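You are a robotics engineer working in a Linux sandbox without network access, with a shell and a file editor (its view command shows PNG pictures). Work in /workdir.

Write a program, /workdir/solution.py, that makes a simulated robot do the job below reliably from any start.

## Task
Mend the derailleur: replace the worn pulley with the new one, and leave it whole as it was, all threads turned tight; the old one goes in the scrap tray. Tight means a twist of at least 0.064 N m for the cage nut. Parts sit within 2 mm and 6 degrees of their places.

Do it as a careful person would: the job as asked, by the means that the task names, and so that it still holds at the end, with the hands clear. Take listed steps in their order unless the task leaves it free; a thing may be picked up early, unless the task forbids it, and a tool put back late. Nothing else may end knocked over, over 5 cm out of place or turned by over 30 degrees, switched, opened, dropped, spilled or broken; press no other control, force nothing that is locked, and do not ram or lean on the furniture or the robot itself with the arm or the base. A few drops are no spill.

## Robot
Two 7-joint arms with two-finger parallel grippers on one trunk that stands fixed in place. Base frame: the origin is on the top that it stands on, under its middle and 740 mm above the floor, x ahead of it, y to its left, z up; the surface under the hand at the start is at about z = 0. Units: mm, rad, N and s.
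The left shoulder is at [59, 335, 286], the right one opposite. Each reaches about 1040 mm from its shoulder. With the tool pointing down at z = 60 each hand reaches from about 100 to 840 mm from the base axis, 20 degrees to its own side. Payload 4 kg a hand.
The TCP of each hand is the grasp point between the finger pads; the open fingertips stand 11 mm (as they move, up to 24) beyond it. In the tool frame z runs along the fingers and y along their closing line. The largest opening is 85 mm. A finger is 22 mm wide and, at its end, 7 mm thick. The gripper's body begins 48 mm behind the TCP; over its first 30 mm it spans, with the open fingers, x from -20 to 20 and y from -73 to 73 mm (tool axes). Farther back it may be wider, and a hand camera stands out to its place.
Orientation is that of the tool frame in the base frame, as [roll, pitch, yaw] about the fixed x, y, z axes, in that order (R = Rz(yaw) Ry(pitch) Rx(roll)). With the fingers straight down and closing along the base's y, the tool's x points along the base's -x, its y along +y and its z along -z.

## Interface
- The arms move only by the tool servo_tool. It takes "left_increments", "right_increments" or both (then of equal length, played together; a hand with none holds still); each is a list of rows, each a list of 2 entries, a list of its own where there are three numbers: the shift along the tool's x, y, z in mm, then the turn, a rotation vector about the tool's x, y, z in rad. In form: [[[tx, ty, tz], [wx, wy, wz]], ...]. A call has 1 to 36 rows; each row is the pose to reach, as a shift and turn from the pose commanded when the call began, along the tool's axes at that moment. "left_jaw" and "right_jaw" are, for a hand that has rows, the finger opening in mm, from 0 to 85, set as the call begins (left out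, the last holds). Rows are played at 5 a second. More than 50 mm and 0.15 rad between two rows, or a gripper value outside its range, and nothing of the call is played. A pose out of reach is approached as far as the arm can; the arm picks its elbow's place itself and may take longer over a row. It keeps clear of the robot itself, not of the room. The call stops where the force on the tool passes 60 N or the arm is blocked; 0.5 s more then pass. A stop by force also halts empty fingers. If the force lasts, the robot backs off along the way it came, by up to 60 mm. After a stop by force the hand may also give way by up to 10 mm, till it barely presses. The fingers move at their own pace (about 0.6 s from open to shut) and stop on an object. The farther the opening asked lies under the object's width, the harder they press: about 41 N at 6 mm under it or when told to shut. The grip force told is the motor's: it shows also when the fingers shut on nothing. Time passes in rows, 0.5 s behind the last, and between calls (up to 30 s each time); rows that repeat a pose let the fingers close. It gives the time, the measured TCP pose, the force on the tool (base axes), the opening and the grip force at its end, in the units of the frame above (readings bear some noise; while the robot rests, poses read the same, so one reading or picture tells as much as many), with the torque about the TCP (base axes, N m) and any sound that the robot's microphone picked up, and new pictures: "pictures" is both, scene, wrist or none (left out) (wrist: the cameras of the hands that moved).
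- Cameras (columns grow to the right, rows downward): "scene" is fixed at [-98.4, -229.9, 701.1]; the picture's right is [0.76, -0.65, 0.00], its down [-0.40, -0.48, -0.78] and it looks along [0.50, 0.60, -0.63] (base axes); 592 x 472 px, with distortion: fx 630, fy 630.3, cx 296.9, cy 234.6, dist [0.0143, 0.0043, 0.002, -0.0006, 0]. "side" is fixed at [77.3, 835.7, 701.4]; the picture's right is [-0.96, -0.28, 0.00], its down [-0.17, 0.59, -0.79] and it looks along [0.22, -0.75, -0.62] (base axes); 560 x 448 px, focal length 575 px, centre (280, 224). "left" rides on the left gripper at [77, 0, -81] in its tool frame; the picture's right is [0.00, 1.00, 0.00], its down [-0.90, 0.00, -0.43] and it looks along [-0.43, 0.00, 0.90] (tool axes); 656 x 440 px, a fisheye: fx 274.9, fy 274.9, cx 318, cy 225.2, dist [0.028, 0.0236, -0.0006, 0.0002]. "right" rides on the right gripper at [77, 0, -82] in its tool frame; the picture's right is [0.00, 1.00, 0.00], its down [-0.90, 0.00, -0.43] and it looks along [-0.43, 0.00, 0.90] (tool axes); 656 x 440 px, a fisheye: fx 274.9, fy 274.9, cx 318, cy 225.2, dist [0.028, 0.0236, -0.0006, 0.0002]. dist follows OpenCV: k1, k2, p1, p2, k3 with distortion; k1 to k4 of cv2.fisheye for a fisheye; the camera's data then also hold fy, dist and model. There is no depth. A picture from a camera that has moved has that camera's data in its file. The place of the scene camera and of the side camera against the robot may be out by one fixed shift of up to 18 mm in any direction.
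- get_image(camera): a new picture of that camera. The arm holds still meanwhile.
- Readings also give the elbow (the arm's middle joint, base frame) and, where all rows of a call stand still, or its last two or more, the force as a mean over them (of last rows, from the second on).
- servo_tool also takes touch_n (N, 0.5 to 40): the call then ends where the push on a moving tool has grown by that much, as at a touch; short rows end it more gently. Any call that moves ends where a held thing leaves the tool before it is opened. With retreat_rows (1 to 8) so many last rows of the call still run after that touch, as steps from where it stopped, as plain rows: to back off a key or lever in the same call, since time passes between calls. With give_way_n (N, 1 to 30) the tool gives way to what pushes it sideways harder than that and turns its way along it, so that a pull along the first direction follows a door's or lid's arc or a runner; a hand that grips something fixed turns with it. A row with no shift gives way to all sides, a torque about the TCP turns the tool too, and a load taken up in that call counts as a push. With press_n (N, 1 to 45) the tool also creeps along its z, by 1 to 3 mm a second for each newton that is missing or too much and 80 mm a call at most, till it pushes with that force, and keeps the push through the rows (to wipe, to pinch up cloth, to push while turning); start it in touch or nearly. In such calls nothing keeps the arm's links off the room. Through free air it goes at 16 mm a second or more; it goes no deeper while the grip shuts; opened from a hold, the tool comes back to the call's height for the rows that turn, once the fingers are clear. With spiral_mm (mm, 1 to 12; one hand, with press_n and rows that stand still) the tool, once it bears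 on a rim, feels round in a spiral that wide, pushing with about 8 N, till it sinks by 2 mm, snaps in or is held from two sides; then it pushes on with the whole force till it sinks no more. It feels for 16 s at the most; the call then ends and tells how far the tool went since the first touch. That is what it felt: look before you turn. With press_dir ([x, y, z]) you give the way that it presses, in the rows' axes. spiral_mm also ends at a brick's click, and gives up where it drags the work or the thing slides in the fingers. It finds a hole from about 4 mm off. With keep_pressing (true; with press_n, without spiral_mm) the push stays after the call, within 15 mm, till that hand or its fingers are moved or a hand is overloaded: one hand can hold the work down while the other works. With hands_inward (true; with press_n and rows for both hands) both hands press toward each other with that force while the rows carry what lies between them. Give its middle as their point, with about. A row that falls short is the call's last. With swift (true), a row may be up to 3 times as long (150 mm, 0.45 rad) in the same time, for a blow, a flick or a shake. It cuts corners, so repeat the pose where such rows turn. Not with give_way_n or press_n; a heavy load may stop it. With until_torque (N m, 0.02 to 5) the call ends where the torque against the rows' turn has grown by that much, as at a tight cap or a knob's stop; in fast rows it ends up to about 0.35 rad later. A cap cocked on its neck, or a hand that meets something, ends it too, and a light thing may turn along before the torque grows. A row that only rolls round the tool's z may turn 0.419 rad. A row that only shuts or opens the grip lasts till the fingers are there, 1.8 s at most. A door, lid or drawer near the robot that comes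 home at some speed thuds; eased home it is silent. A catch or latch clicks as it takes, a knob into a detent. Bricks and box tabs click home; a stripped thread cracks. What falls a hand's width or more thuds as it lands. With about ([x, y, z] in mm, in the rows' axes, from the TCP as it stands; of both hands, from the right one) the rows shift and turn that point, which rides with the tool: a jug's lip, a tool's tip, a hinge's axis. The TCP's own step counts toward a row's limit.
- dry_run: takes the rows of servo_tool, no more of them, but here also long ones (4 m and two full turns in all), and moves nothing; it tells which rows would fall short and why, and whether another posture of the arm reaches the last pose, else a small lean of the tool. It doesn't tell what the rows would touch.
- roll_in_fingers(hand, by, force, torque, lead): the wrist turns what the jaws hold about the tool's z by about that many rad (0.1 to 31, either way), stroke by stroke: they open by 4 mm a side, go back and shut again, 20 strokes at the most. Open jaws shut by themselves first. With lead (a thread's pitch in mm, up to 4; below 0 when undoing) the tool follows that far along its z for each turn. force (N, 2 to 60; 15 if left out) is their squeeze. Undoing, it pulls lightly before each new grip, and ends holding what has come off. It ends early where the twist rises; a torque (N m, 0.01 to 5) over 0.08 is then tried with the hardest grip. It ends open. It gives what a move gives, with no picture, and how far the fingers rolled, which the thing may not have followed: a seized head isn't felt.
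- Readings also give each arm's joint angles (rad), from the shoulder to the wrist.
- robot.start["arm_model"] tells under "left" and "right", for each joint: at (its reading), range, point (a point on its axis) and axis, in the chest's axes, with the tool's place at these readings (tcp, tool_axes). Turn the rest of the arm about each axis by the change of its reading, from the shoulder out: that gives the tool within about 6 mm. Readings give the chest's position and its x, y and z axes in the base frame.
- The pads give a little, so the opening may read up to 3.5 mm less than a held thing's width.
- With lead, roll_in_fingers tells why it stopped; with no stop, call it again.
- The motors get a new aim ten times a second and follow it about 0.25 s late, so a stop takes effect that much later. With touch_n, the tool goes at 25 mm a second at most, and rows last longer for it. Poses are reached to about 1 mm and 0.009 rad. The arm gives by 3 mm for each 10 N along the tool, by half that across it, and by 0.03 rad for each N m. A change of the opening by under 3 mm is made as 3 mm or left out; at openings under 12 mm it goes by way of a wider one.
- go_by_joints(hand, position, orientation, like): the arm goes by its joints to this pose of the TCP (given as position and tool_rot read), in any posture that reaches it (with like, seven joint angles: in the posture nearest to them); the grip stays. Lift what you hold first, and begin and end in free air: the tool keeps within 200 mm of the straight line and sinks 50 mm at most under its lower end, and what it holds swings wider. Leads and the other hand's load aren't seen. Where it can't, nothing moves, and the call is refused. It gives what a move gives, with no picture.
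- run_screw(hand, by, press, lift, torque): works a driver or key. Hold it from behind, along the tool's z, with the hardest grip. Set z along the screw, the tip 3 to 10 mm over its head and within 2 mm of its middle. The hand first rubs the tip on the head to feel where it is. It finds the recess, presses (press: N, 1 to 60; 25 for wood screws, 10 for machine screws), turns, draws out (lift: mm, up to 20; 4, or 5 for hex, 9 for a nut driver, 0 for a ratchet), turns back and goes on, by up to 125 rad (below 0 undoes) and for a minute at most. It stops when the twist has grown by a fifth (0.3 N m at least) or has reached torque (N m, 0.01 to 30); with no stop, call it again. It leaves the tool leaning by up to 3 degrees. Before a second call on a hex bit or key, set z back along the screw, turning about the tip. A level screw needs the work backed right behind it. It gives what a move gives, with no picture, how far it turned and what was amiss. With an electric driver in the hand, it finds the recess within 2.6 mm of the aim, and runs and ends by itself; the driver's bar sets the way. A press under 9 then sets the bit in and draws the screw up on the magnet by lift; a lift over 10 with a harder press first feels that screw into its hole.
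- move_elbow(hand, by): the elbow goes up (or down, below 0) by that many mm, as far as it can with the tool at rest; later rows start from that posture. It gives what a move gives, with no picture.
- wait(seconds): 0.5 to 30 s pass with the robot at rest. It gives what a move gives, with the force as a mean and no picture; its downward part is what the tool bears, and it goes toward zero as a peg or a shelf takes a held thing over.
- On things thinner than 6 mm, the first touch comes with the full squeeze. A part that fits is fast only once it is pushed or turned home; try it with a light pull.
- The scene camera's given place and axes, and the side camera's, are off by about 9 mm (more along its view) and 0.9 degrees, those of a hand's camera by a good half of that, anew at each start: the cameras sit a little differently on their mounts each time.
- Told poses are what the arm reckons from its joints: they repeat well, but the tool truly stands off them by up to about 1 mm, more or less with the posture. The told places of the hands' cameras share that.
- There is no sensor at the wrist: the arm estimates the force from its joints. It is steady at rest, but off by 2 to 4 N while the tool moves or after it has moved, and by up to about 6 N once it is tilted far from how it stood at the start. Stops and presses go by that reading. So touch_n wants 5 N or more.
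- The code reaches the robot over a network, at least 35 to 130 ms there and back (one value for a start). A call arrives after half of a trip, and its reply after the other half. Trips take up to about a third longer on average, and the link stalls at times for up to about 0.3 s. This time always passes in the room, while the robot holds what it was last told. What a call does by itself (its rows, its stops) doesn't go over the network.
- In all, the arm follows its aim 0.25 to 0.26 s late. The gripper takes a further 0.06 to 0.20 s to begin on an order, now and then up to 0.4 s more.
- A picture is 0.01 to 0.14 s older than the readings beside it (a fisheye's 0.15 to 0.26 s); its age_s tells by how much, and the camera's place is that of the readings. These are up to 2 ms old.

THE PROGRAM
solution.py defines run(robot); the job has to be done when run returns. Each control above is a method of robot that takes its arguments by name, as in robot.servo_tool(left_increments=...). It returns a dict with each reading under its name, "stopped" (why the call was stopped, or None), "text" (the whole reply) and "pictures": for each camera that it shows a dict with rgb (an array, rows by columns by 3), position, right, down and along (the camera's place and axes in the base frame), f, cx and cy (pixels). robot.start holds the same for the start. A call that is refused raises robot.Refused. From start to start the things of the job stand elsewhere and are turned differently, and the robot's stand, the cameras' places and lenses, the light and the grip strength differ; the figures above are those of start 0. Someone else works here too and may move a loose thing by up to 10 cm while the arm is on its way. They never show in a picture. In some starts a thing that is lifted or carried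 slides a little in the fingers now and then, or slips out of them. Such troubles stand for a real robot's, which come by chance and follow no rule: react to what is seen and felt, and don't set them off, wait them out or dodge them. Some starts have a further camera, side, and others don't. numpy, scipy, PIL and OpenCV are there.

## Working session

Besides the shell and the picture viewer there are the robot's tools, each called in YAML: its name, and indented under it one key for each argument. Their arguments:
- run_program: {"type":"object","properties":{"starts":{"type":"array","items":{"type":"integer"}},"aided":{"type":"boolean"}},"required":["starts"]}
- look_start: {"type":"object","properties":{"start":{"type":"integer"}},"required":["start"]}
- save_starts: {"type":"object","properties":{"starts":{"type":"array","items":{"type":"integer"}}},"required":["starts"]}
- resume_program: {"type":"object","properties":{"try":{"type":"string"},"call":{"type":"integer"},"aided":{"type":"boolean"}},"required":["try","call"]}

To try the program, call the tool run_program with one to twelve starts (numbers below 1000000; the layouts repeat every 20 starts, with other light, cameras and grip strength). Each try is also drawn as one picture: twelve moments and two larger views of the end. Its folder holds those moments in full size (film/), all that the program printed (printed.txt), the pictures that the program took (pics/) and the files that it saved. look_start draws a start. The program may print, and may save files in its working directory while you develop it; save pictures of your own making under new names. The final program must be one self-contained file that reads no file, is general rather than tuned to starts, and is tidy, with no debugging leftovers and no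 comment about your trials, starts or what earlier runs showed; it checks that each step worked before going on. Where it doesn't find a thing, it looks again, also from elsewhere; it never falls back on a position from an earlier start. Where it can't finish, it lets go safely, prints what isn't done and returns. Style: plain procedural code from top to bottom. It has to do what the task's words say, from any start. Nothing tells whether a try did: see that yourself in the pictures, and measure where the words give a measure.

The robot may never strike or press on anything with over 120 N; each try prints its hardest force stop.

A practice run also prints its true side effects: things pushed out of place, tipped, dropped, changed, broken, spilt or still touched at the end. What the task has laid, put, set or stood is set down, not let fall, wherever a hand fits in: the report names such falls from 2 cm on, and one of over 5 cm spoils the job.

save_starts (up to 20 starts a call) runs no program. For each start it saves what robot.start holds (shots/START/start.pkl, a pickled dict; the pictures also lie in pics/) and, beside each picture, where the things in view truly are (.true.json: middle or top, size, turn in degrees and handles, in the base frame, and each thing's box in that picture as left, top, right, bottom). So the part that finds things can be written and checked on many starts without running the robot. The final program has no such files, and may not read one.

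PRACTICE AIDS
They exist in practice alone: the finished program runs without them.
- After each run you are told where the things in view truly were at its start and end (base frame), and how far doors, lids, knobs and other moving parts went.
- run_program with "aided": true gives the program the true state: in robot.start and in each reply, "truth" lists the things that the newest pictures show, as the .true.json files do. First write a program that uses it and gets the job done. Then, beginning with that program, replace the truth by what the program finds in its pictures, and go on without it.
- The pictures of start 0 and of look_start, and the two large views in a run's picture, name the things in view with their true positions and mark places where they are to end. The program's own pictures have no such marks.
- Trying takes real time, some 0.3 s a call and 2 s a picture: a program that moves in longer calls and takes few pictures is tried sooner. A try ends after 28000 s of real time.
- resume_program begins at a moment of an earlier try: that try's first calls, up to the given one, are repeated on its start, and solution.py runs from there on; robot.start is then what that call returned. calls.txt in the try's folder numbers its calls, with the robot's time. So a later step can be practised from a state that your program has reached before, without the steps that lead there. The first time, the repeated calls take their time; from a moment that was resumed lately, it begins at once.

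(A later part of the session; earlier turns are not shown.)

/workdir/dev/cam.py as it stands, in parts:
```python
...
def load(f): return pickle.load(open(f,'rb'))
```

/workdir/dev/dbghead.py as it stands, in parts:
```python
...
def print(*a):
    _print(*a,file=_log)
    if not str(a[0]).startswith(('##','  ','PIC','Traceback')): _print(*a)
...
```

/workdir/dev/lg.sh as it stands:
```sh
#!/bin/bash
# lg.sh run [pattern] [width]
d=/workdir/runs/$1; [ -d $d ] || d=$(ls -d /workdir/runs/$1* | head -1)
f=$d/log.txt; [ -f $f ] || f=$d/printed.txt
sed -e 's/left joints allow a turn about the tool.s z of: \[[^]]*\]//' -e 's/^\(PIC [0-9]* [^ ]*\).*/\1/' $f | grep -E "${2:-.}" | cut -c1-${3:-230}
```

```bash
cd /workdir; dev/lg.sh 019_start73 'park|calibrate/land|calibrated|board|gripped|CHECK' 260 | head -70
```

```text
## calibrated 93.6 [  2.396  -6.081   7.314  -0.014  -0.001   0.002 365.343 282.049 365.539 217.849] [-0.  -0.2  0.1  0.  -0.1 -0.2  0.  -0.2  0.   0.1 -0.3  0.3 -0.2  0.1  0.3 -0.3  0.2 -0.2 -0.   0.5  0.2 -0.4  0.5 -0.5 -0.   0.1]
  40.9 rt32 calibrate/land/feel/move p[365.  250.1 121. ] e[-0.4  0.2 -0. ] F[-1.6, 0.3, 1.7] Tz0.06 w0.0/28.6 
  43.0 rt38 calibrate/land/feel/move p[365.4 249.9 117.4] e[-0.  -0.  10.4] F[-1.3, 0.2, 2.2] Tz0.0 w0.0/25.2  | stopped in row 7 (left hand): the force on the tool changed by as much as was asked; the commanded pose now lies on the row's line, as far along as
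## calibrated 93.96364791498326 [  2.396  -5.923   6.987  -0.014  -0.001   0.002 365.342 282.049 365.539 217.849] [-0.  -0.2  0.1  0.  -0.1 -0.2  0.  -0.2  0.   0.1 -0.3  0.3 -0.2  0.1  0.3 -0.3  0.2 -0.2 -0.   0.5  0.2 -0.4  0.5 -0.5 -0.   0.1]
## board [221 129] [219 159]
## board [221 129] [219 159]
## CHECK ck_park_first_cage_nut.pkl 95.7
## gripped first cage nut [ 0.05 -0.09 25.14] 12.2
  207.4 rt385 handle/handle/park/carry/fly/fly/move p[364.5 282.3 146.2] e[-0.6  0.1  0.2] F[-0.9, 0.6, 1.1] Tz-0.2 w12.2/34.3 
  208.7 rt386 handle/handle/park/carry/fly/fly/move p[407.9 346.6 145.5] e[ 0.1  0.4 -0.5] F[-1.0, 0.5, 1.1] Tz0.08 w12.2/34.8 
  209.7 rt387 handle/handle/park/carry/fly/fly p[407.4 346.2 145.9] e[-0.4  0.  -0.1] F[-0.7, 0.6, 2.3] Tz0.04 w12.2/34.9 
  211.1 rt389 handle/handle/park/move p[407.7 346.6  70.8] e[-0.1  0.4 -0.2] F[-0.3, 0.4, 0.0] Tz0.23 w12.2/35.0 
  213.5 rt391 handle/handle/park/land/feel/move p[408.  346.7  38.4] e[ 0.2  0.5 -0.6] F[-1.4, 0.6, 1.7] Tz0.22 w12.2/35.4 
  216.0 rt396 handle/handle/park/land/feel/move p[407.9 346.9  33.3] e[0.1 0.7 8.3] F[-0.4, -0.4, 2.9] Tz0.13 w12.2/35.0  | stopped in row 9 (left hand): the force on the tool changed by as much as was asked; the commanded pose now lies on the row's line, as f
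## park first cage nut [407.766 346.245   9.864] -1.6997875083547456
  217.0 rt398 handle/handle/park/release/set_jaw p[408.  346.9  33.2] e[ 0.1  0.  -0.1] F[-0.3, -0.5, 2.6] Tz0.13 w21.3/0.1 
  218.4 rt399 handle/handle/park/release/feel/move p[408.  346.7  45.3] e[ 0.1 -0.2  0. ] F[0.2, 1.7, 2.1] Tz-0.09 w21.3/0.1 
## board [220 129] [219 158]
## CHECK ck_park_second_cage_nut.pkl 243.5
## gripped second cage nut [ 0.08 -0.1  27.34] 12.2
  356.5 rt688 handle/handle/park/carry/fly/fly/move p[364.9 218.6 146.1] e[-0.1  0.2  0.1] F[-1.8, -0.4, 0.7] Tz-0.11 w12.2/34.6 
  358.1 rt690 handle/handle/park/carry/fly/fly/move p[452.6 337.7 145. ] e[ 0.2  0.4 -1. ] F[-0.3, 0.9, -0.4] Tz-0.02 w12.2/35.1 
  359.0 rt690 handle/handle/park/carry/fly/fly p[452.2 337.1 145.9] e[-0.2 -0.2 -0.1] F[-0.7, 2.9, -0.5] Tz0.02 w12.2/35.0 
  360.5 rt692 handle/handle/park/move p[451.6 337.6  72.8] e[-0.8  0.3 -0.4] F[-0.8, 0.7, 1.1] Tz0.25 w12.2/35.6 
  362.9 rt694 handle/handle/park/land/feel/move p[452.2 337.4  40.9] e[-0.2  0.1 -0.3] F[-1.3, 0.1, 0.5] Tz0.05 w12.2/34.9 
  365.9 rt699 handle/handle/park/land/feel/move p[452.2 337.4  33.4] e[-0.2  0.1  6.2] F[-0.9, 0.3, 1.8] Tz0.04 w12.2/35.1  | stopped in row 12 (left hand): the force on the tool changed by as much as was asked; the commanded pose now lies on the row's line, a
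  368.0 rt702 handle/handle/park/carry/fly/fly/move p[452.3 337.6 146.9] e[0.1 0.2 0.9] F[-0.3, 0.5, 1.4] Tz-0.11 w12.2/35.0 
  369.6 rt704 handle/handle/park/carry/fly/fly/move p[341.1 400.  145.7] e[-0.3 -0.3 -0.3] F[-0.7, -0.2, 0.2] Tz0.04 w12.2/35.1 
  370.5 rt705 handle/handle/park/carry/fly/fly p[340.9 400.1 145.5] e[-0.5 -0.2 -0.5] F[-0.4, 0.4, 1.5] Tz0.04 w12.2/34.9 
  371.9 rt706 handle/handle/park/move p[340.8 400.3  73. ] e[-0.6  0.  -0.2] F[-0.6, -0.1, -0.5] Tz0.08 w12.2/34.8 
  374.3 rt708 handle/handle/park/land/feel/move p[341.5 400.1  40.5] e[ 0.1 -0.2 -0.7] F[-0.9, 2.3, 1.3] Tz0.16 w12.2/34.4 
  377.2 rt712 handle/handle/park/land/feel/move p[341.2 401.   33.5] e[-0.2  0.7  6.3] F[-0.2, -1.3, 1.4] Tz0.26 w12.2/34.7  | stopped in row 11 (left hand): the force on the tool changed by as much as was asked; the commanded pose now lies on the row's line, 
  379.5 rt717 handle/handle/park/carry/fly/fly/move p[340.8 400.3 145.7] e[-0.4 -0.7 -0.3] F[-0.8, 0.7, 0.2] Tz-0.01 w12.2/35.1 
  380.6 rt718 handle/handle/park/carry/fly/fly/move p[299.3 399.  145.9] e[-0.1 -1.3 -0.1] F[0.7, 0.1, 0.7] Tz0.13 w12.2/35.1 
  381.5 rt718 handle/handle/park/carry/fly/fly p[299.  400.4 145.7] e[-0.4  0.1 -0.3] F[0.4, 0.1, -0.3] Tz0.12 w12.2/34.7 
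  382.9 rt720 handle/handle/park/move p[299.1 400.7  73.1] e[-0.3  0.4 -0.1] F[-0.4, 0.0, 1.3] Tz0.2 w12.2/35.1 
  385.3 rt722 handle/handle/park/land/feel/move p[298.8 400.2  41.1] e[-0.6 -0.1 -0.1] F[-0.3, 0.9, 0.5] Tz0.21 w12.2/34.6 
  388.2 rt726 handle/handle/park/land/feel/move p[299.6 400.5  33.5] e[0.2 0.2 6.3] F[-0.6, 2.0, 1.4] Tz0.13 w12.2/34.4  | stopped in row 12 (left hand): the force on the tool changed by as much as was asked; the commanded pose now lies on the row's line, as f
  390.5 rt730 handle/handle/park/carry/fly/fly/move p[299.7 400.3 146.1] e[ 0.1 -0.2  0.1] F[-0.1, 0.7, 0.1] Tz-0.11 w12.2/34.9 
  394.1 rt734 handle/handle/park/carry/fly/fly/move p[283.6  76.7 145.4] e[-0.8  0.4 -0.6] F[-0.3, -0.8, 1.6] Tz0.01 w12.2/34.5 
  395.0 rt734 handle/handle/park/carry/fly/fly p[285.1  76.4 146.5] e[0.7 0.1 0.5] F[-1.2, -0.1, 1.4] Tz-0.01 w12.2/34.8 
  397.1 rt736 handle/handle/park/move p[284.3  75.5  73.4] e[-0.1 -0.8  0.2] F[-0.2, 0.3, 0.7] Tz0.17 w12.2/34.8 
  399.6 rt738 handle/handle/park/land/feel/move p[284.6  76.2  41.5] e[ 0.2 -0.1  0.3] F[-1.2, 0.4, -0.1] Tz0.25 w12.2/35.0 
  402.5 rt743 handle/handle/park/land/feel/move p[284.5  76.   33.5] e[ 0.1 -0.3  6.3] F[-0.7, 0.4, 1.2] Tz0.06 w12.2/35.1  | stopped in row 12 (left hand): the force on the tool changed by as much as was asked; the commanded pose now lies on the row's line, a
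  File "solution.py", line 926, in park
  415.7 rt760 let_go/park/carry/fly/fly/move p[242.   75.7 145.1] e[-0.4 -0.6 -0.9] F[-1.5, 1.3, -0.5] Tz0.1 w12.2/35.6 
  416.5 rt761 let_go/park/carry/fly/fly p[242.   76.5 145.5] e[-0.4  0.2 -0.5] F[-1.4, 0.9, -0.6] Tz0.12 w12.2/34.8 
  418.7 rt763 let_go/park/move p[242.2  75.   73.4] e[-0.2 -1.3  0.2] F[0.6, 0.4, 0.6] Tz-0.04 w12.2/35.2 
  421.1 rt765 let_go/park/land/feel/move p[242.8  75.6  41.1] e[ 0.4 -0.7 -0.1] F[-1.6, 0.9, 0.4] Tz0.13 w12.2/35.3 
  424.1 rt770 let_go/park/land/feel/move p[242.6  75.7  33.5] e[ 0.2 -0.6  6.3] F[-0.1, 1.4, 1.5] Tz0.07 w12.2/34.4  | stopped in row 12 (left hand): the force on the tool changed by as much as was asked; the commanded pose now lies on the row's line, as far a
  426.3 rt774 let_go/park/carry/fly/fly/move p[242.8  76.2 145.7] e[ 0.2  0.5 -0.3] F[-0.1, 1.9, -0.3] Tz-0.07 w12.2/35.3 
  429.5 rt778 let_go/park/carry/fly/fly/move p[446.3 249.9 145.3] e[-0.1 -0.5 -0.7] F[-0.5, 0.3, -0.2] Tz0.1 w12.2/35.1 
  430.3 rt778 let_go/park/carry/fly/fly p[446.2 249.8 145.6] e[-0.2 -0.6 -0.4] F[-0.5, 0.2, -0.1] Tz0.07 w12.2/35.3 
  431.7 rt780 let_go/park/move p[446.5 249.5  73. ] e[ 0.1 -0.9 -0.2] F[-0.6, 1.8, 0.0] Tz0.17 w12.2/35.0 
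  434.1 rt782 let_go/park/land/feel/move p[446.4 250.   41.7] e[ 0.  -0.4  0.5] F[-1.5, 0.9, -0.8] Tz0.31 w12.2/34.7 
  437.2 rt788 let_go/park/land/feel/move p[446.5 250.   33.3] e[ 0.1 -0.4  6.1] F[-2.2, 0.6, 0.8] Tz0.37 w12.2/35.1  | stopped in row 12 (left hand): the force on the tool changed by as much as was asked; the commanded pose now lies on the row's line, as far a
  439.4 rt793 let_go/park/carry/fly/fly/move p[446.3 249.9 146.2] e[-0.2 -0.1  0.2] F[-1.5, 1.3, -1.0] Tz0.14 w12.2/34.7 
  440.6 rt794 let_go/park/carry/fly/fly/move p[446.2 292.6 146.2] e[-0.2  0.2  0.2] F[-0.8, 1.4, 0.6] Tz0.01 w12.2/34.9 
  441.5 rt794 let_go/park/carry/fly/fly p[446.3 292.4 146.1] e[-0.1  0.   0.1] F[-0.8, 1.5, 0.6] Tz0.01 w12.2/35.2 
  443.1 rt796 let_go/park/move p[446.  292.   73.2] e[-0.4 -0.4  0. ] F[-0.5, 1.1, 0.5] Tz-0.01 w12.2/35.3 
  445.5 rt798 let_go/park/land/feel/move p[446.7 291.6  41.2] e[ 0.3 -0.8  0. ] F[-0.5, 0.9, 2.3] Tz0.17 w12.2/34.7 
  448.7 rt804 let_go/park/land/feel/move p[446.5 291.8  33.3] e[ 0.1 -0.6  6.1] F[-0.3, 0.2, 1.2] Tz0.15 w12.2/34.9  | stopped in row 13 (left hand): the force on the tool changed by as much as was asked; the commanded pose now lies on the row's line, as far a
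  451.6 rt809 let_go/park/carry/fly/fly/move p[446.2 291.8 145.3] e[-0.3  0.  -0.7] F[-0.7, 0.8, 0.0] Tz0.02 w12.2/34.4 
  453.3 rt811 let_go/park/carry/fly/fly/move p[473.1 251.9 145.9] e[-0.3  1.5 -0.1] F[-1.5, 1.0, 1.0] Tz0.03 w12.2/34.7 
  454.2 rt811 let_go/park/carry/fly/fly p[473.1 250.6 146.9] e[-0.3  0.2  0.9] F[-0.8, 1.5, -0.3] Tz0.01 w12.2/33.9 
  455.6 rt813 let_go/park/move p[473.6 251.2  73.1] e[ 0.2  0.8 -0.1] F[-0.5, 1.5, 0.4] Tz0.16 w12.2/34.4 
  458.0 rt815 let_go/park/land/feel/move p[473.3 251.   41. ] e[-0.1  0.6 -0.2] F[0.1, 1.5, 1.1] Tz0.14 w12.2/34.3 
  461.2 rt821 let_go/park/land/feel/move p[473.4 250.8  33.4] e[0.  0.4 6.2] F[-0.2, 0.7, 1.1] Tz0.1 w12.2/34.7  | stopped in row 13 (left hand): the force on the tool changed by as much as was asked; the commanded pose now lies on the row's line, as far along
```

```bash
cd /workdir; dev/lg.sh 019_start77 'park|calibrate/land|calibrated|board|gripped|CHECK' 260 | grep -v 'carry' | head -60
```

```text
## calibrated 93.6 [  0.719  -4.99    3.751   0.007  -0.011  -0.003 364.283  81.731 364.257  17.732] [-0.1  0.   0.3  0.4  0.1 -0.2 -0.   0.3 -0.1  0.1  0.1 -0.3  0.2  0.2 -0.1  0.1  0.1 -0.3 -0.8 -0.2  0.  -0.3  0.3  0.2 -0.4 -0.1]
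  48.5 rt33 calibrate/land/feel/move p[364.6  50.2 121. ] e[ 0.3  0.5 -0. ] F[0.3, -0.2, -0.2] Tz0.01 w0.0/33.7 
  50.7 rt41 calibrate/land/feel/move p[364.4  49.8 117.3] e[ 0.1  0.1 10.3] F[0.7, -0.1, 0.7] Tz0.06 w0.0/31.5  | stopped in row 8 (left hand): the force on the tool changed by as much as was asked; the commanded pose now lies on the row's line, as far along a
## calibrated 93.86364791498325 [  0.719  -4.874   3.515   0.007  -0.011  -0.003 364.283  81.73  364.257  17.732] [-0.1  0.   0.3  0.4  0.1 -0.2 -0.   0.3 -0.1  0.1  0.1 -0.3  0.2  0.2 -0.1  0.1  0.1 -0.3 -0.8 -0.2  0.  -0.3  0.2  0.2 -0.4 -0.1]
## board [221 129] [218 159]
## board [221 129] [218 159]
## CHECK ck_park_first_cage_nut.pkl 100.2
## gripped first cage nut [-0.04 -0.15 27.54] 12.0
  216.8 rt395 handle/handle/park/move p[409.2 146.3  72.8] e[-0.1  0.4 -0.5] F[0.9, 0.5, 1.2] Tz0.04 w12.0/42.2 
  219.2 rt397 handle/handle/park/land/feel/move p[409.3 146.2  41. ] e[ 0.   0.3 -0.3] F[0.4, 1.1, 1.2] Tz0.08 w12.0/41.6 
  222.5 rt406 handle/handle/park/land/feel/move p[409.  145.2  33. ] e[-0.3 -0.7  5.7] F[0.3, 0.8, 1.1] Tz0.07 w12.0/41.8  | stopped in row 13 (left hand): the force on the tool changed by as much as was asked; the commanded pose now lies on the row's line, as
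  230.4 rt418 handle/handle/park/move p[255.9  50.7  73.3] e[-0.4  0.8  0. ] F[0.3, -0.4, -0.1] Tz0.06 w12.0/42.1 
  232.8 rt420 handle/handle/park/land/feel/move p[256.2  49.6  41. ] e[-0.1 -0.3 -0.3] F[0.0, -0.4, -0.3] Tz0.05 w12.0/41.4 
  235.8 rt427 handle/handle/park/land/feel/move p[256.   49.7  33.4] e[-0.3 -0.2  6.1] F[-0.6, -0.7, 0.8] Tz0.07 w12.0/42.2  | stopped in row 12 (left hand): the force on the tool changed by as much as was asked; the commanded pose now lies on the row's line, 
  242.3 rt437 handle/handle/park/move p[448.5 134.2  72.8] e[ 0.2  0.3 -0.5] F[-0.9, -0.3, 1.0] Tz0.07 w12.0/42.0 
  244.7 rt439 handle/handle/park/land/feel/move p[448.5 133.9  41.4] e[0.2 0.  0.1] F[0.5, -0.2, 0.6] Tz0.03 w12.0/41.9 
  247.9 rt447 handle/handle/park/land/feel/move p[448.3 133.4  33.2] e[ 0.  -0.5  5.9] F[1.2, 0.0, 1.4] Tz0.07 w12.0/42.2  | stopped in row 13 (left hand): the force on the tool changed by as much as was asked; the commanded pose now lies on the row's line, as
  254.2 rt456 handle/handle/park/move p[280.6 134.1  72.3] e[ 0.3  0.2 -1. ] F[0.5, -0.4, 0.5] Tz0.05 w12.0/41.6 
  256.6 rt459 handle/handle/park/land/feel/move p[280.2 133.8  40.9] e[-0.1 -0.1 -0.4] F[-0.8, -0.8, 0.2] Tz-0.01 w12.0/41.6 
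  259.7 rt465 handle/handle/park/land/feel/move p[280.1 133.3  33.3] e[-0.2 -0.6  6. ] F[0.2, -0.5, 0.4] Tz0.11 w12.0/41.7  | stopped in row 12 (left hand): the force on the tool changed by as much as was asked; the commanded pose now lies on the row's line, a
  File "solution.py", line 926, in park
  271.4 rt484 let_go/park/move p[241.2 136.9  73.3] e[-0.1  0.   0. ] F[0.5, -0.4, -0.4] Tz0.01 w12.0/41.9 
  273.8 rt487 let_go/park/land/feel/move p[240.7 136.6  40.9] e[-0.6 -0.3 -0.4] F[0.7, -0.2, 0.4] Tz0.07 w12.0/41.7 
  276.8 rt494 let_go/park/land/feel/move p[241.2 136.5  33.3] e[-0.1 -0.4  6. ] F[0.5, -0.4, 0.9] Tz0.08 w12.0/41.3  | stopped in row 12 (left hand): the force on the tool changed by as much as was asked; the commanded pose now lies on the row's line, as far a
  282.8 rt504 let_go/park/move p[340.2 200.3  73. ] e[-0.1  0.4 -0.3] F[0.3, -1.2, 1.2] Tz0.05 w12.0/41.9 
  285.2 rt506 let_go/park/land/feel/move p[340.1 200.3  41.1] e[-0.2  0.4 -0.2] F[-0.5, -0.5, 1.4] Tz-0.01 w12.0/41.6 
  288.3 rt513 let_go/park/land/feel/move p[340.1 199.9  33.2] e[-0.2  0.   5.9] F[0.4, -0.9, 1.6] Tz-0.04 w12.0/41.9  | stopped in row 12 (left hand): the force on the tool changed by as much as was asked; the commanded pose now lies on the row's line, as far 
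  293.8 rt521 let_go/park/move p[283.5 199.6  73.3] e[ 0.2 -0.3  0. ] F[0.0, -0.1, 1.5] Tz-0.12 w12.0/41.9 
  296.2 rt524 let_go/park/land/feel/move p[283.  199.8  40.7] e[-0.3 -0.1 -0.6] F[-0.1, -0.4, 1.8] Tz0.0 w12.0/41.6 
  299.2 rt531 let_go/park/land/feel/move p[283.3 199.7  33. ] e[ 0.  -0.2  5.7] F[0.1, -0.5, 2.0] Tz0.07 w12.0/41.7  | stopped in row 12 (left hand): the force on the tool changed by as much as was asked; the commanded pose now lies on the row's line, as far a
  307.0 rt541 let_go/park/move p[ 463.7 -126.6   72.9] e[ 0.4  0.5 -0.4] F[-0.5, -0.1, 0.9] Tz0.0 w12.0/41.5 
  309.4 rt543 let_go/park/land/feel/move p[ 463.2 -127.2   40.8] e[-0.1 -0.1 -0.5] F[0.7, 0.3, 1.3] Tz0.02 w12.0/42.0 
  313.1 rt553 let_go/park/land/feel/move p[ 464.  -127.9   33.2] e[ 0.7 -0.8  5.9] F[0.9, 0.2, 1.3] Tz0.09 w12.0/41.7  | stopped in row 15 (left hand): the force on the tool changed by as much as was asked; the commanded pose now lies on the row's line, as far
```

```bash
cd /workdir; dev/lg.sh 019_start77 'unscrew' 200 | sed 's#handle/handle/take_off/##' | head -60; grep -h "gripped.*nut\|## park.*nut" runs/019_*/log.txt runs/018_*/log.txt | head -80
```

```text
  103.2 rt85 unscrew/sight_stand/look_at/fly/fly/move p[363.9  -2.3 145.4] e[-0.2  0.2 -0.5] F[0.4, 1.3, -0.2] Tz-0.02 w20.7/0.1 
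  104.1 rt86 unscrew/sight_stand/look_at/fly/fly p[364.1  -2.5 145.3] e[-0.   0.  -0.6] F[0.4, 1.3, 0.0] Tz0.01 w20.7/0.1 
PIC 19 unscrew/sight_stand/look_at/look
   fit 19 1 unscrew/sight_stand/match [364.52  48.09  29.26] -1.577 score 0.78
   fit 19 2 unscrew/sight_stand/match [364.2   49.85  29.26] -1.574 score 0.79
   fit 19 3 unscrew/best_fit/<genexpr>/match [364.18  81.75 102.86] 0.472 score 0.89
  109.5 rt90 unscrew/fly/fly/move p[363.4  41.2 146. ] e[-0.8  0.3  0.1] F[0.2, -1.1, -0.2] Tz0.0 w20.7/0.1 
  113.4 rt92 unscrew/fly/fly/move p[364.1  82.2 145.4] e[-0.1  0.4 -0.5] F[0.0, -1.0, -0.1] Tz0.01 w20.7/0.0 
  114.2 rt93 unscrew/fly/fly p[364.2  82.  145.6] e[-0.   0.2 -0.3] F[-0.1, -1.0, -0.1] Tz0.0 w20.7/0.0 
  116.1 rt94 unscrew/descend/feel/move p[363.9  81.8 122.7] e[-0.3  0.  -0.2] F[-0.2, -0.6, 0.6] Tz0.11 w20.7/0.1 
  117.7 rt95 unscrew/descend/feel/move p[364.3  81.7 118.8] e[ 0.1 -0.1 -0.1] F[-0.4, -0.1, 0.2] Tz0.07 w20.7/0.1 
  118.7 rt98 unscrew/set_jaw p[364.4  81.3 118.8] e[ 0.2 -0.5 -0.1] F[0.3, -1.4, 0.0] Tz0.17 w12.3/42.0 
  122.4 rt118 unscrew/spin p[364.1  81.5 119.2] e[-0.1 -0.3 -0.2] F[0.4, 2.1, -0.8] Tz0.08 w12.0/41.8 
  123.4 rt121 unscrew/set_jaw p[364.2  81.3 119.2] e[-0.  -0.5 -0.2] F[0.8, 0.4, -0.6] Tz0.1 w21.3/0.1 
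  126.9 rt124 unscrew/spin p[365.1  81.8 119.7] e[0.9 0.  0.3] F[0.4, 0.4, 0.2] Tz0.04 w21.3/0.0 
  128.2 rt128 unscrew/set_jaw p[364.3  82.  119.7] e[0.1 0.2 0.3] F[-0.1, 1.8, 0.9] Tz0.06 w12.0/41.4 
  131.6 rt146 unscrew/spin p[363.8  81.6 120. ] e[-0.4 -0.2  0.1] F[-1.0, 4.1, 0.1] Tz-0.07 w12.0/41.9 
  132.6 rt149 unscrew/set_jaw p[364.6  81.9 120. ] e[0.4 0.1 0.1] F[-0.4, 0.3, 0.1] Tz-0.16 w21.3/0.0 
  136.1 rt150 unscrew/spin p[364.4  81.7 120.4] e[ 0.2 -0.1  0.5] F[0.3, -0.5, 0.3] Tz-0.06 w21.3/0.0 
  137.3 rt154 unscrew/set_jaw p[364.1  81.9 120.4] e[-0.1  0.1  0.5] F[-0.2, 1.2, 0.7] Tz-0.13 w12.0/42.0 
  140.7 rt172 unscrew/spin p[363.8  81.5 120.5] e[-0.4 -0.3  0. ] F[-5.3, 3.4, 0.4] Tz-0.06 w12.0/41.4 
  142.3 rt178 unscrew/set_jaw p[363.9  81.4 120.6] e[-0.3 -0.4  0.1] F[-0.4, -0.8, 0.5] Tz0.12 w21.3/0.0 
  145.8 rt180 unscrew/spin p[364.9  81.8 120.6] e[0.7 0.  0.1] F[1.0, 0.5, 1.3] Tz0.02 w21.3/0.1 
  146.9 rt184 unscrew/set_jaw p[364.6  82.  120.5] e[0.4 0.2 0. ] F[0.2, 1.4, 1.2] Tz0.03 w12.0/41.6 
  150.2 rt202 unscrew/spin p[363.7  81.  120.7] e[-0.5 -0.8 -0.3] F[-4.8, 2.7, 0.3] Tz0.17 w12.0/41.3 
  151.7 rt207 unscrew/set_jaw p[364.1  80.6 121. ] e[-0.1 -1.2  0. ] F[0.0, -0.6, 0.3] Tz-0.05 w21.3/0.0 
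  155.3 rt209 unscrew/spin p[364.5  82.  120.4] e[ 0.3  0.2 -0.6] F[0.3, -1.6, 0.0] Tz-0.07 w21.3/0.2 
  156.4 rt212 unscrew/set_jaw p[364.4  82.  120.4] e[ 0.2  0.2 -0.6] F[0.4, -1.3, 0.3] Tz-0.08 w12.0/41.9 
  159.8 rt232 unscrew/spin p[363.6  81.3 120.8] e[-0.6 -0.5 -0.7] F[-1.3, 1.1, 0.4] Tz-0.02 w12.0/41.3 
  160.8 rt235 unscrew/set_jaw p[363.8  81.1 121.6] e[-0.4 -0.7  0.1] F[0.6, -0.8, 0.1] Tz-0.01 w21.3/0.0 
  164.3 rt237 unscrew/spin p[364.7  81.3 121.4] e[ 0.5 -0.5 -0.1] F[0.6, 0.2, 0.8] Tz0.05 w21.3/0.1 
  165.5 rt240 unscrew/set_jaw p[364.2  81.7 121.2] e[-0.  -0.1 -0.3] F[0.5, 0.4, 0.5] Tz0.01 w12.0/41.5 
  168.9 rt259 unscrew/spin p[363.8  81.6 121.5] e[-0.4 -0.2 -0.6] F[-3.3, 3.6, -0.3] Tz-0.2 w12.0/41.8 
  170.3 rt263 unscrew/set_jaw p[363.9  81.4 121.6] e[-0.3 -0.4 -0.5] F[-0.2, -0.6, 0.0] Tz-0.14 w21.3/0.0 
  173.9 rt265 unscrew/spin p[364.9  81.8 121.8] e[ 0.7  0.  -0.3] F[0.4, 0.1, 0.7] Tz-0.07 w21.3/0.2 
  174.9 rt268 unscrew/set_jaw p[364.7  82.  121.9] e[ 0.5  0.2 -0.2] F[0.0, 0.7, 0.7] Tz-0.08 w12.0/41.7 
  178.2 rt288 unscrew/spin p[363.7  81.  122.2] e[-0.5 -0.8 -0.4] F[-0.9, 0.5, 0.8] Tz-0.04 w12.0/41.1 
  179.3 rt291 unscrew/set_jaw p[364.1  81.8 122.7] e[-0.1  0.   0.1] F[0.3, 0.0, 1.0] Tz0.04 w21.3/0.1 
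  182.6 rt292 unscrew/spin p[365.2  81.8 122.6] e[1. 0. 0.] F[-0.9, -0.8, -1.0] Tz0.02 w21.3/0.0 
  183.8 rt296 unscrew/set_jaw p[364.8  82.  122.1] e[ 0.6  0.2 -0.5] F[-0.9, 0.0, -0.3] Tz-0.08 w12.0/41.8 
  187.2 rt315 unscrew/spin p[363.7  80.9 122.2] e[-0.5 -0.9 -0.9] F[-3.5, 1.5, 0.6] Tz0.06 w12.0/42.0 
  188.7 rt320 unscrew/set_jaw p[364.   80.7 122.5] e[-0.2 -1.1 -0.6] F[0.3, -0.4, 0.9] Tz0.01 w21.3/0.1 
  192.8 rt323 unscrew/spin p[364.   81.5 122.1] e[-0.2 -0.3 -1. ] F[0.6, 0.2, 0.7] Tz0.01 w21.3/0.2 
  194.5 rt330 unscrew/set_jaw p[363.9  81.6 122.1] e[-0.3 -0.2 -1. ] F[1.1, -0.1, 0.4] Tz0.01 w12.0/41.3 
  197.9 rt349 unscrew/spin p[363.5  81.7 122.4] e[-0.7 -0.1 -1.3] F[-0.5, 4.0, 0.4] Tz0.04 w12.0/41.9 
  199.4 rt353 unscrew/set_jaw p[363.5  81.5 122.5] e[-0.7 -0.3 -1.2] F[0.2, 0.3, 1.1] Tz0.05 w21.3/0.2 
  203.5 rt356 unscrew/spin p[363.8  81.6 122.5] e[-0.4 -0.2 -1.2] F[0.4, -1.3, -0.2] Tz0.07 w21.3/0.1 
  205.3 rt361 unscrew/set_jaw p[363.7  81.8 122.5] e[-0.5  0.  -1.2] F[-2.1, -1.9, -0.1] Tz0.05 w12.0/41.2 
  208.6 rt381 unscrew/spin p[365.   79.3 126.7] e[ 0.8 -2.5  2.5] F[1.3, 0.3, 3.2] Tz-0.06 w12.0/41.7 
  209.4 rt385 unscrew/grip/set_jaw p[365.   79.4 126.7] e[ 0.8 -2.4  2.5] F[1.1, 0.1, 3.2] Tz-0.07 w12.0/42.1 
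  212.1 rt390 unscrew/feel/move p[364.6  82.1 132.5] e[ 0.4  0.3 -0.7] F[1.3, -0.3, 0.4] Tz-0.09 w12.0/41.6 
## gripped first cage nut [-0.15 -0.04 24.44] 11.8
## gripped first cage nut [-8.42 -0.16 24.56] 13.7
## park first cage nut [380.781 396.58    9.864] 5.868043687596323
## gripped first cage nut [ 0.15 -0.28 24.98] 11.8
## park first cage nut [359.781 399.58    9.864] -0.5456852603660707
## gripped second cage nut [ 0.2   0.02 25.04] 11.8
## gripped second cage nut [-0.27 -0.01 24.14] 11.8
## park second cage nut [404.861 384.359   9.864] 0.09866361694795245
## gripped second cage nut [-0.36  0.26 24.58] 11.8
## park second cage nut [404.861 384.359   9.864] -0.44629175736777427
## gripped first cage nut [-0.07 -0.39 25.24] 11.9
## gripped first cage nut [-7.79 -0.88 25.43] 11.9
## park first cage nut [419.75  177.052   9.864] 0.38501466583645083
## gripped first cage nut [ 0.04  0.09 24.68] 11.9
## park first cage nut [356.75  447.052   9.864] -0.446596032180004
## gripped second cage nut [-0.05 -0.04 24.54] 11.9
## park second cage nut [401.787 434.99    9.864] -0.5001200939774932
## gripped first cage nut [-0.48 -0.05 24.58] 11.9
## gripped first cage nut [ 6.21 -0.22 24.49] 9.3
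## park first cage nut [356.832 446.705   9.864] 0.9092551805322415
## gripped first cage nut [ 9.    0.22 24.22] 13.6
## park first cage nut [419.832 248.705   9.864] 6.893870761687296
## gripped first cage nut [-0.04 -0.28 24.18] 11.9
## gripped second cage nut [-0.12  0.08 24.58] 11.9
## gripped second cage nut [-7.7  -0.22 25.69] 13.9
## park second cage nut [357.086 446.956   9.864] 1.2918373438287247
## gripped second cage nut [-8.75 -0.38 24.11] 13.6
## park second cage nut [360.086 446.956   9.864] 6.505785423635238
## gripped second cage nut [-0.35 -0.1  24.38] 11.9
## gripped first cage nut [-0.55 -0.31 24.84] 11.9
## gripped first cage nut [ 4.02 -0.17 23.53] 13.6
## park first cage nut [410.359 146.726   9.764] 0.20805896669552482
## gripped first cage nut [ 0.76  0.14 24.48] 11.9
## park first cage nut [410.359 146.726   9.764] -0.14590154137184896
## gripped second cage nut [-0.33  0.17 24.44] 11.9
## gripped second cage nut [-8.21 -0.71 23.55] 13.6
## park second cage nut [257.299  50.553   9.764] 0.2846291038405653
## gripped second cage nut [-0.22 -0.34 24.98] 11.9
## park second cage nut [257.299  50.553   9.764] -0.24564922894678887
## gripped first cage nut [ 0.06  0.19 24.48] 11.9
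## gripped second cage nut [-0.39 -0.09 24.28] 11.9
## gripped second cage nut [-5.65  0.41 25.75] 13.9
## park second cage nut [258.     50.      9.764] -2.111105294666075
## gripped second cage nut [-0.   -0.02 24.78] 11.9
## gripped first cage nut [-0.03 -0.03 25.24] 12.0
## gripped first cage nut [-7.88 -0.11 23.66] 13.5
## park first cage nut [373.847 387.384   9.564] 0.4757296924997405
## gripped first cage nut [ 0.18  0.07 24.68] 12.0
## park first cage nut [373.847 387.384   9.564] -0.34550694519764846
## gripped second cage nut [ 0.   -0.04 24.24] 12.0
## gripped first cage nut [ 0.01 -0.06 25.84] 12.0
## gripped first cage nut [-8.87  0.59 24.96] 12.0
## park first cage nut [407.153 499.696  10.364] -1.9187639471343587
## gripped first cage nut [ 0.07  0.68 24.48] 12.0
## park first cage nut [407.153 499.696  10.364] -0.7462526803083378
## gripped second cage nut [-0.05  0.09 24.34] 12.0
## park second cage nut [281.269 487.759  10.364] -0.5997942712022422
## gripped first cage nut [ 0.47  0.14 24.38] 12.0
## gripped first cage nut [ 0.74 -0.5  27.47] 9.2
## park first cage nut [408.427 498.151  10.364] 1.3344678552770617
## gripped first cage nut [ 8.1   0.13 24.58] 14.0
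## gripped first cage nut [-0.42 -0.05 24.74] 12.2
## park first cage nut [360.402 496.009   9.764] -0.9013736866801665
## gripped second cage nut [ 0.05 -0.04 24.24] 12.2
## park second cage nut [405.173 484.348   9.764] -0.09992078907558977
## gripped first cage nut [-0.19 -0.11 24.38] 12.2
## gripped first cage nut [-4.45  0.01 23.56] 9.1
## park first cage nut [360.207 496.131   9.764] 8.971352742657587
## gripped first cage nut [-0.32  0.14 23.74] 8.7
## park first cage nut [360.207 496.131   9.764] 0.4004929299279638
## gripped first cage nut [ 0.05 -0.09 25.14] 12.2
## park first cage nut [407.766 346.245   9.864] -1.6997875083547456
## gripped second cage nut [ 0.08 -0.1  27.34] 12.2
## gripped first cage nut [-0.04 -0.15 27.54] 12.0
## gripped first cage nut [ 0.09 -0.07 24.84] 12.0
## park first cage nut [356.849 399.512  10.064] -0.6999651885179645
## gripped second cage nut [ 0.05 -0.09 24.84] 12.0
## gripped first cage nut [ 0.   -0.14 25.14] 12.0
## gripped first cage nut [-7.66  0.11 25.27] 13.7
## park first cage nut [406.898 149.386  10.564] 6.729838802566551
```

```bash
cd /workdir; grep -n "Traceback" -B14 -A22 runs/019_start60/log.txt | sed -e 's/left joints allow a turn about the tool.s z of: \[[^]]*\]//' | cut -c1-330
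```

```text
402-  593.2 rt886 handle/handle/take_off/descend/feel/move p[314.3 299.  113.6] e[-0.2 -0.4 -0.4] F[-0.1, -2.1, 0.2] Tz-0.04 w25.2/0.0 
403-  594.2 rt889 handle/handle/take_off/grip/set_jaw p[314.3 299.  113.6] e[-0.2 -0.4 -0.4] F[-0.1, -2.1, 0.4] Tz-0.05 w15.9/20.9 
404-## gripped cage plate [ 0.35  0.21 23.64] 15.9
405-  598.2 rt895 handle/handle/take_off/feel/move p[314.7 299.4 129.7] e[ 0.2 -0.  -0.3] F[0.8, -3.3, 0.1] Tz-0.03 w15.9/20.8 
406-  599.4 rt896 handle/handle/park/carry/fly/fly/move p[314.1 299.  146.1] e[-0.4 -0.4  0.1] F[2.1, -1.7, -0.3] Tz-0.09 w15.9/21.0 
407-  602.6 rt900 handle/handle/park/carry/fly/fly/move p[211.9 117.4 146.1] e[-0.3  0.1  0.1] F[-0.3, -2.3, -0.4] Tz-0.01 w15.9/20.4 
408-  603.5 rt901 handle/handle/park/carry/fly/fly p[211.7 117.3 146. ] e[-0.5  0.   0. ] F[-0.7, -2.0, -0.4] Tz0.05 w15.9/20.8 
409-  605.0 rt903 handle/handle/park/move p[212.6 117.7 107.8] e[ 0.4  0.4 38.3] F[-0.6, -1.9, -1.2] Tz-0.05 w15.9/20.7 left hand out of reach, approached as far as the arm can: row 3 (row 3: joint 1 at its end (1 is at the shoulder); short by 19.0 mm and 0.0 rad) | 
410-  606.0 rt904 handle/handle/park/land/feel/move p[213.9 117.  105.5] e[ 1.3 -0.7 68. ] F[-0.6, -2.6, -1.5] Tz-0.05 w15.9/20.5 left hand out of reach, approached as far as the arm can: row 2 (row 2: joint 1 at its end (1 is at the shoulder); short by 6.0 mm and 0.0 rad) | 
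411-  607.6 rt905 handle/handle/park/land/feel/move p[215.8 117.4 103.3] e[ 1.9  0.4 18.8] F[-1.6, -0.7, -2.7] Tz-0.05 w15.9/21.1 left hand out of reach, approached as far as the arm can: row 5 (row 5: joint 1 at its end (1 is at the shoulder); short by 3.0 mm and 0.0 rad) | 
412-  608.4 rt906 handle/handle/park/land/feel/move p[216.6 117.1 102.5] e[ 2.7  0.1 39. ] F[-2.0, -0.7, -2.5] Tz-0.03 w15.9/20.3 left hand out of reach, approached as far as the arm can: row 1 (row 1: joint 1 at its end (1 is at the shoulder); short by 19.0 mm and 0.017 rad) | 
413-  609.2 rt907 handle/handle/park/land/feel/move p[216.5 116.9 101.3] e[ 2.6 -0.1 57.8] F[-1.8, -0.6, -2.6] Tz-0.01 w15.9/20.8 left hand out of reach, approached as far as the arm can: row 1 (row 1: joint 1 at its end (1 is at the shoulder); short by 39.0 mm and 0.017 rad) | 
414-Not finished: Refused('row 1 steps farther than a row can; nothing moved')
415-Not done: take off the cage plate, take off the dust shield, scrap the worn pulley, fit the new pulley, fit the dust shield, fit the cage plate, fit the first cage nut, fit the second cage nut
416:Traceback (most recent call last):
417-  File "solution.py", line 1284, in run
418-    handle(job, *steps[0][1:])
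419-    ~~~~~~^^^^^^^^^^^^^^^^^^^^
420-  File "solution.py", line 1300, in handle
421-    try: _handle(job,part,put_down)
422-         ~~~~~~~^^^^^^^^^^^^^^^^^^^
423-  File "solution.py", line 1102, in handle
424-    if known and put_down(job):
425-                 ~~~~~~~~^^^^^
426-  File "solution.py", line 918, in park
427-    if -3.5 < land(job, z) < 7 + slack:
428-              ~~~~^^^^^^^^
429-  File "solution.py", line 864, in land
430-    feel(job, z + 4, step=4) or feel(job, z - 10)
431-                                ~~~~^^^^^^^^^^^^^
432-  File "solution.py", line 408, in feel
433-    return bool(move(job, at(job.p, z), step=step, touch_n=force))
434-                ~~~~^^^^^^^^^^^^^^^^^^^^^^^^^^^^^^^^^^^^^^^^^^^^^
435-  File "solution.py", line 400, in move
436-    stopped = servo(job, rows, **options)
437-  File "solution.py", line 383, in servo
438-    reading = job.robot.servo_tool(left_increments=rows, **options)
```

```bash
cd /workdir; grep -n "Traceback" -B10 -A22 runs/019_start70/log.txt | sed -e 's/left joints allow a turn about the tool.s z of: \[[^]]*\]//' | cut -c1-330
```

```text
1056-  1472.5 rt1845 handle/handle/fish_out/grip/set_jaw p[409.9 499.   36.6] e[ 0.3  0.1 -0.2] F[-1.5, 1.5, -0.3] Tz0.18 w14.0/21.4 
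1057-## gripped first cage nut [ 8.1   0.13 24.58] 14.0
1058-  1475.9 rt1849 handle/handle/fish_out/feel/move p[409.8 498.6  91.3] e[ 0.2 -0.3 -0.4] F[-2.3, -0.3, -1.1] Tz0.18 w14.0/20.8 
1059-  1479.5 rt1852 handle/handle/fish_out/feel/move p[409.2 498.5 146.5] e[-0.4 -0.4  0. ] F[-2.2, 3.0, -4.1] Tz0.11 w14.0/21.1 
1060-  1480.7 rt1853 handle/handle/fish_out/park/carry/fly/fly/move p[409.5 498.6 152.6] e[-0.1 -0.3 -0.4] F[-1.6, 2.2, -2.8] Tz0.11 w14.0/20.9 
1061-  1484.2 rt1856 handle/handle/fish_out/park/carry/fly/fly/move p[282.1 205.7 153.2] e[2.5 6.1 0.2] F[-0.8, 3.2, -2.2] Tz-0.07 w14.0/20.5 left hand out of reach, approached as far as the arm can: row 13 (row 13: joint 1, 7 at its end (1 is at the shoulder); short by 7.0 mm and 0.035 rad) | 
1062-  1485.1 rt1857 handle/handle/fish_out/park/move p[283.1 206.7 151. ] e[ 1.   1.  78.2] F[-1.5, 2.2, -1.0] Tz-0.07 w14.0/20.7 left hand out of reach, approached as far as the arm can: row 1 (row 1: joint 1, 7 at its end (1 is at the shoulder); short by 13.0 mm and 0.0 rad) | 
1063-  1486.2 rt1858 handle/handle/fish_out/park/land/feel/move p[283.  207.9 147.5] e[-0.1  1.2 54.9] F[-1.6, 1.6, -0.5] Tz0.11 w14.0/20.9 left hand out of reach, approached as far as the arm can: row 2 (row 2: joint 1, 7 at its end (1 is at the shoulder); short by 5.0 mm and 0.0 rad) | 
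1064-Not finished: Refused('row 1 steps farther than a row can; nothing moved')
1065-Not done: fit the first cage nut, fit the second cage nut
1066:Traceback (most recent call last):
1067-  File "solution.py", line 1284, in run
1068-    handle(job, *steps[0][1:])
1069-    ~~~~~~^^^^^^^^^^^^^^^^^^^^
1070-  File "solution.py", line 1300, in handle
1071-    try: _handle(job,part,put_down)
1072-         ~~~~~~~^^^^^^^^^^^^^^^^^^^
1073-  File "solution.py", line 1099, in handle
1074-    known = fish_out(job, part, pose, tried)
1075-  File "solution.py", line 1069, in fish_out
1076-    return park(job)
1077-  File "solution.py", line 918, in park
1078-    if -3.5 < land(job, z) < 7 + slack:
1079-              ~~~~^^^^^^^^
1080-  File "solution.py", line 864, in land
1081-    feel(job, z + 4, step=4) or feel(job, z - 10)
1082-    ~~~~^^^^^^^^^^^^^^^^^^^^
1083-  File "solution.py", line 408, in feel
1084-    return bool(move(job, at(job.p, z), step=step, touch_n=force))
1085-                ~~~~^^^^^^^^^^^^^^^^^^^^^^^^^^^^^^^^^^^^^^^^^^^^^
1086-  File "solution.py", line 400, in move
1087-    stopped = servo(job, rows, **options)
1088-  File "solution.py", line 383, in servo
```

```bash
cd /workdir; python3 -c "
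import pickle,numpy as np
d=pickle.load(open('shots/0/start.pkl','rb'))
m=d['arm_model']['left']
print(type(m), m.keys() if isinstance(m,dict) else '')
import pprint; pprint.pprint(m)
"; grep -h "dry_run" runs/*/calls.txt | head -5; grep -h "out of reach" runs/01[6-9]*/log.txt | sed -e 's/left joints allow.*//' | cut -c1-300 | awk '{print $3,$4,$5,$6,$7}' | sort | uniq -c | sort -rn | head -50
```

```text
<class 'dict'> dict_keys(['at', 'range', 'point', 'axis', 'slides', 'tcp', 'tool_axes'])
{'at': [-0.15813, 0.22183, 0.4496, 1.61024, -0.09896, 1.33413, -2.5227],
 'axis': [[0.0, 0.0, -1.0],
          [-0.1574, 0.9875, 0.0],
          [0.2172, 0.0346, 0.9755],
          [-0.5604, 0.8227, 0.0956],
          [0.7901, 0.5656, -0.2364],
          [-0.5822, 0.8131, -0.0004],
          [-0.0014, -0.0014, -1.0]],
 'point': [[60.0, 330.0, -128.3],
           [59.2, 335.3, 0.0],
           [103.8, 348.9, 205.3],
           [153.1, 350.9, 409.9],
           [321.4, 463.6, 360.0],
           [405.2, 523.3, 335.0],
           [405.0, 523.0, 167.5]],
 'range': [[-3.05433, 3.05433],
           [-2.19911, 2.19911],
           [-3.05433, 3.05433],
           [0.03491, 2.53073],
           [-3.05433, 3.05433],
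           [-2.04204, 2.04204],
           [-3.05433, 3.05433]],
 'slides': [False, False, False, False, False, False, False],
 'tcp': [404.8, 522.8, 25.5],
 'tool_axes': [[-1.0, -0.0026, 0.0014],
               [-0.0026, 1.0, -0.0014],
               [-0.0014, -0.0014, -1.0]]}
2 3.0 s dry_run
3 3.0 s dry_run
4 3.1 s dry_run
      1 let_go/park/move p[282.7 207.3 153. ]
      1 let_go/park/move p[212.2 118. 107.8] e[
      1 let_go/park/land/feel/move p[283.6 207.7 150.5] e[
      1 let_go/park/land/feel/move p[216.3 116.7 102.6] e[
      1 let_go/park/land/feel/move p[216.2 116.2 104. ]
      1 let_go/park/land/feel/move p[216.1 116.6 101.3] e[
      1 let_go/park/land/feel/move p[213.5 116.7 105.2] e[
      1 let_go/park/carry/fly/fly/move p[282.7 205.7 157. ]
      1 let_go/feel/move p[283.9 209.3 147.3] e[
      1 let_go/feel/move p[217.6 118. 98.8] e[
      1 handle/handle/scrap/land/feel/move p[362.5 156.4 43. ]
      1 handle/handle/scrap/land/feel/move p[361.5 155. 45.1] e[0.9
      1 handle/handle/pick_up/land/feel/move p[256.4 181.4 41.1] e[
      1 handle/handle/park/move p[212.6 117.7 107.8] e[
      1 handle/handle/park/land/feel/move p[216.6 117.1 102.5] e[
      1 handle/handle/park/land/feel/move p[216.5 116.9 101.3] e[
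      1 handle/handle/park/land/feel/move p[215.8 117.4 103.3] e[
      1 handle/handle/park/land/feel/move p[213.9 117. 105.5] e[
      1 handle/handle/fish_out/park/move p[283.1 206.7 151. ]
      1 handle/handle/fish_out/park/land/feel/move p[460.1 211.8 47.6] e[1.7
      1 handle/handle/fish_out/park/land/feel/move p[460. 211.5 46. ]
      1 handle/handle/fish_out/park/land/feel/move p[458.4 210.3 60.3] e[
      1 handle/handle/fish_out/park/land/feel/move p[283. 207.9 147.5] e[-0.1
      1 handle/handle/fish_out/park/carry/fly/fly/move p[282.1 205.7 153.2] e[2.5
      1 handle/handle/fish_out/look_at/fly/fly/move p[142.1 391.6 168.3] e[
      1 dbg_failure/look_at/fly/fly/move p[105.9 402.6 153.9] e[-258.3
```

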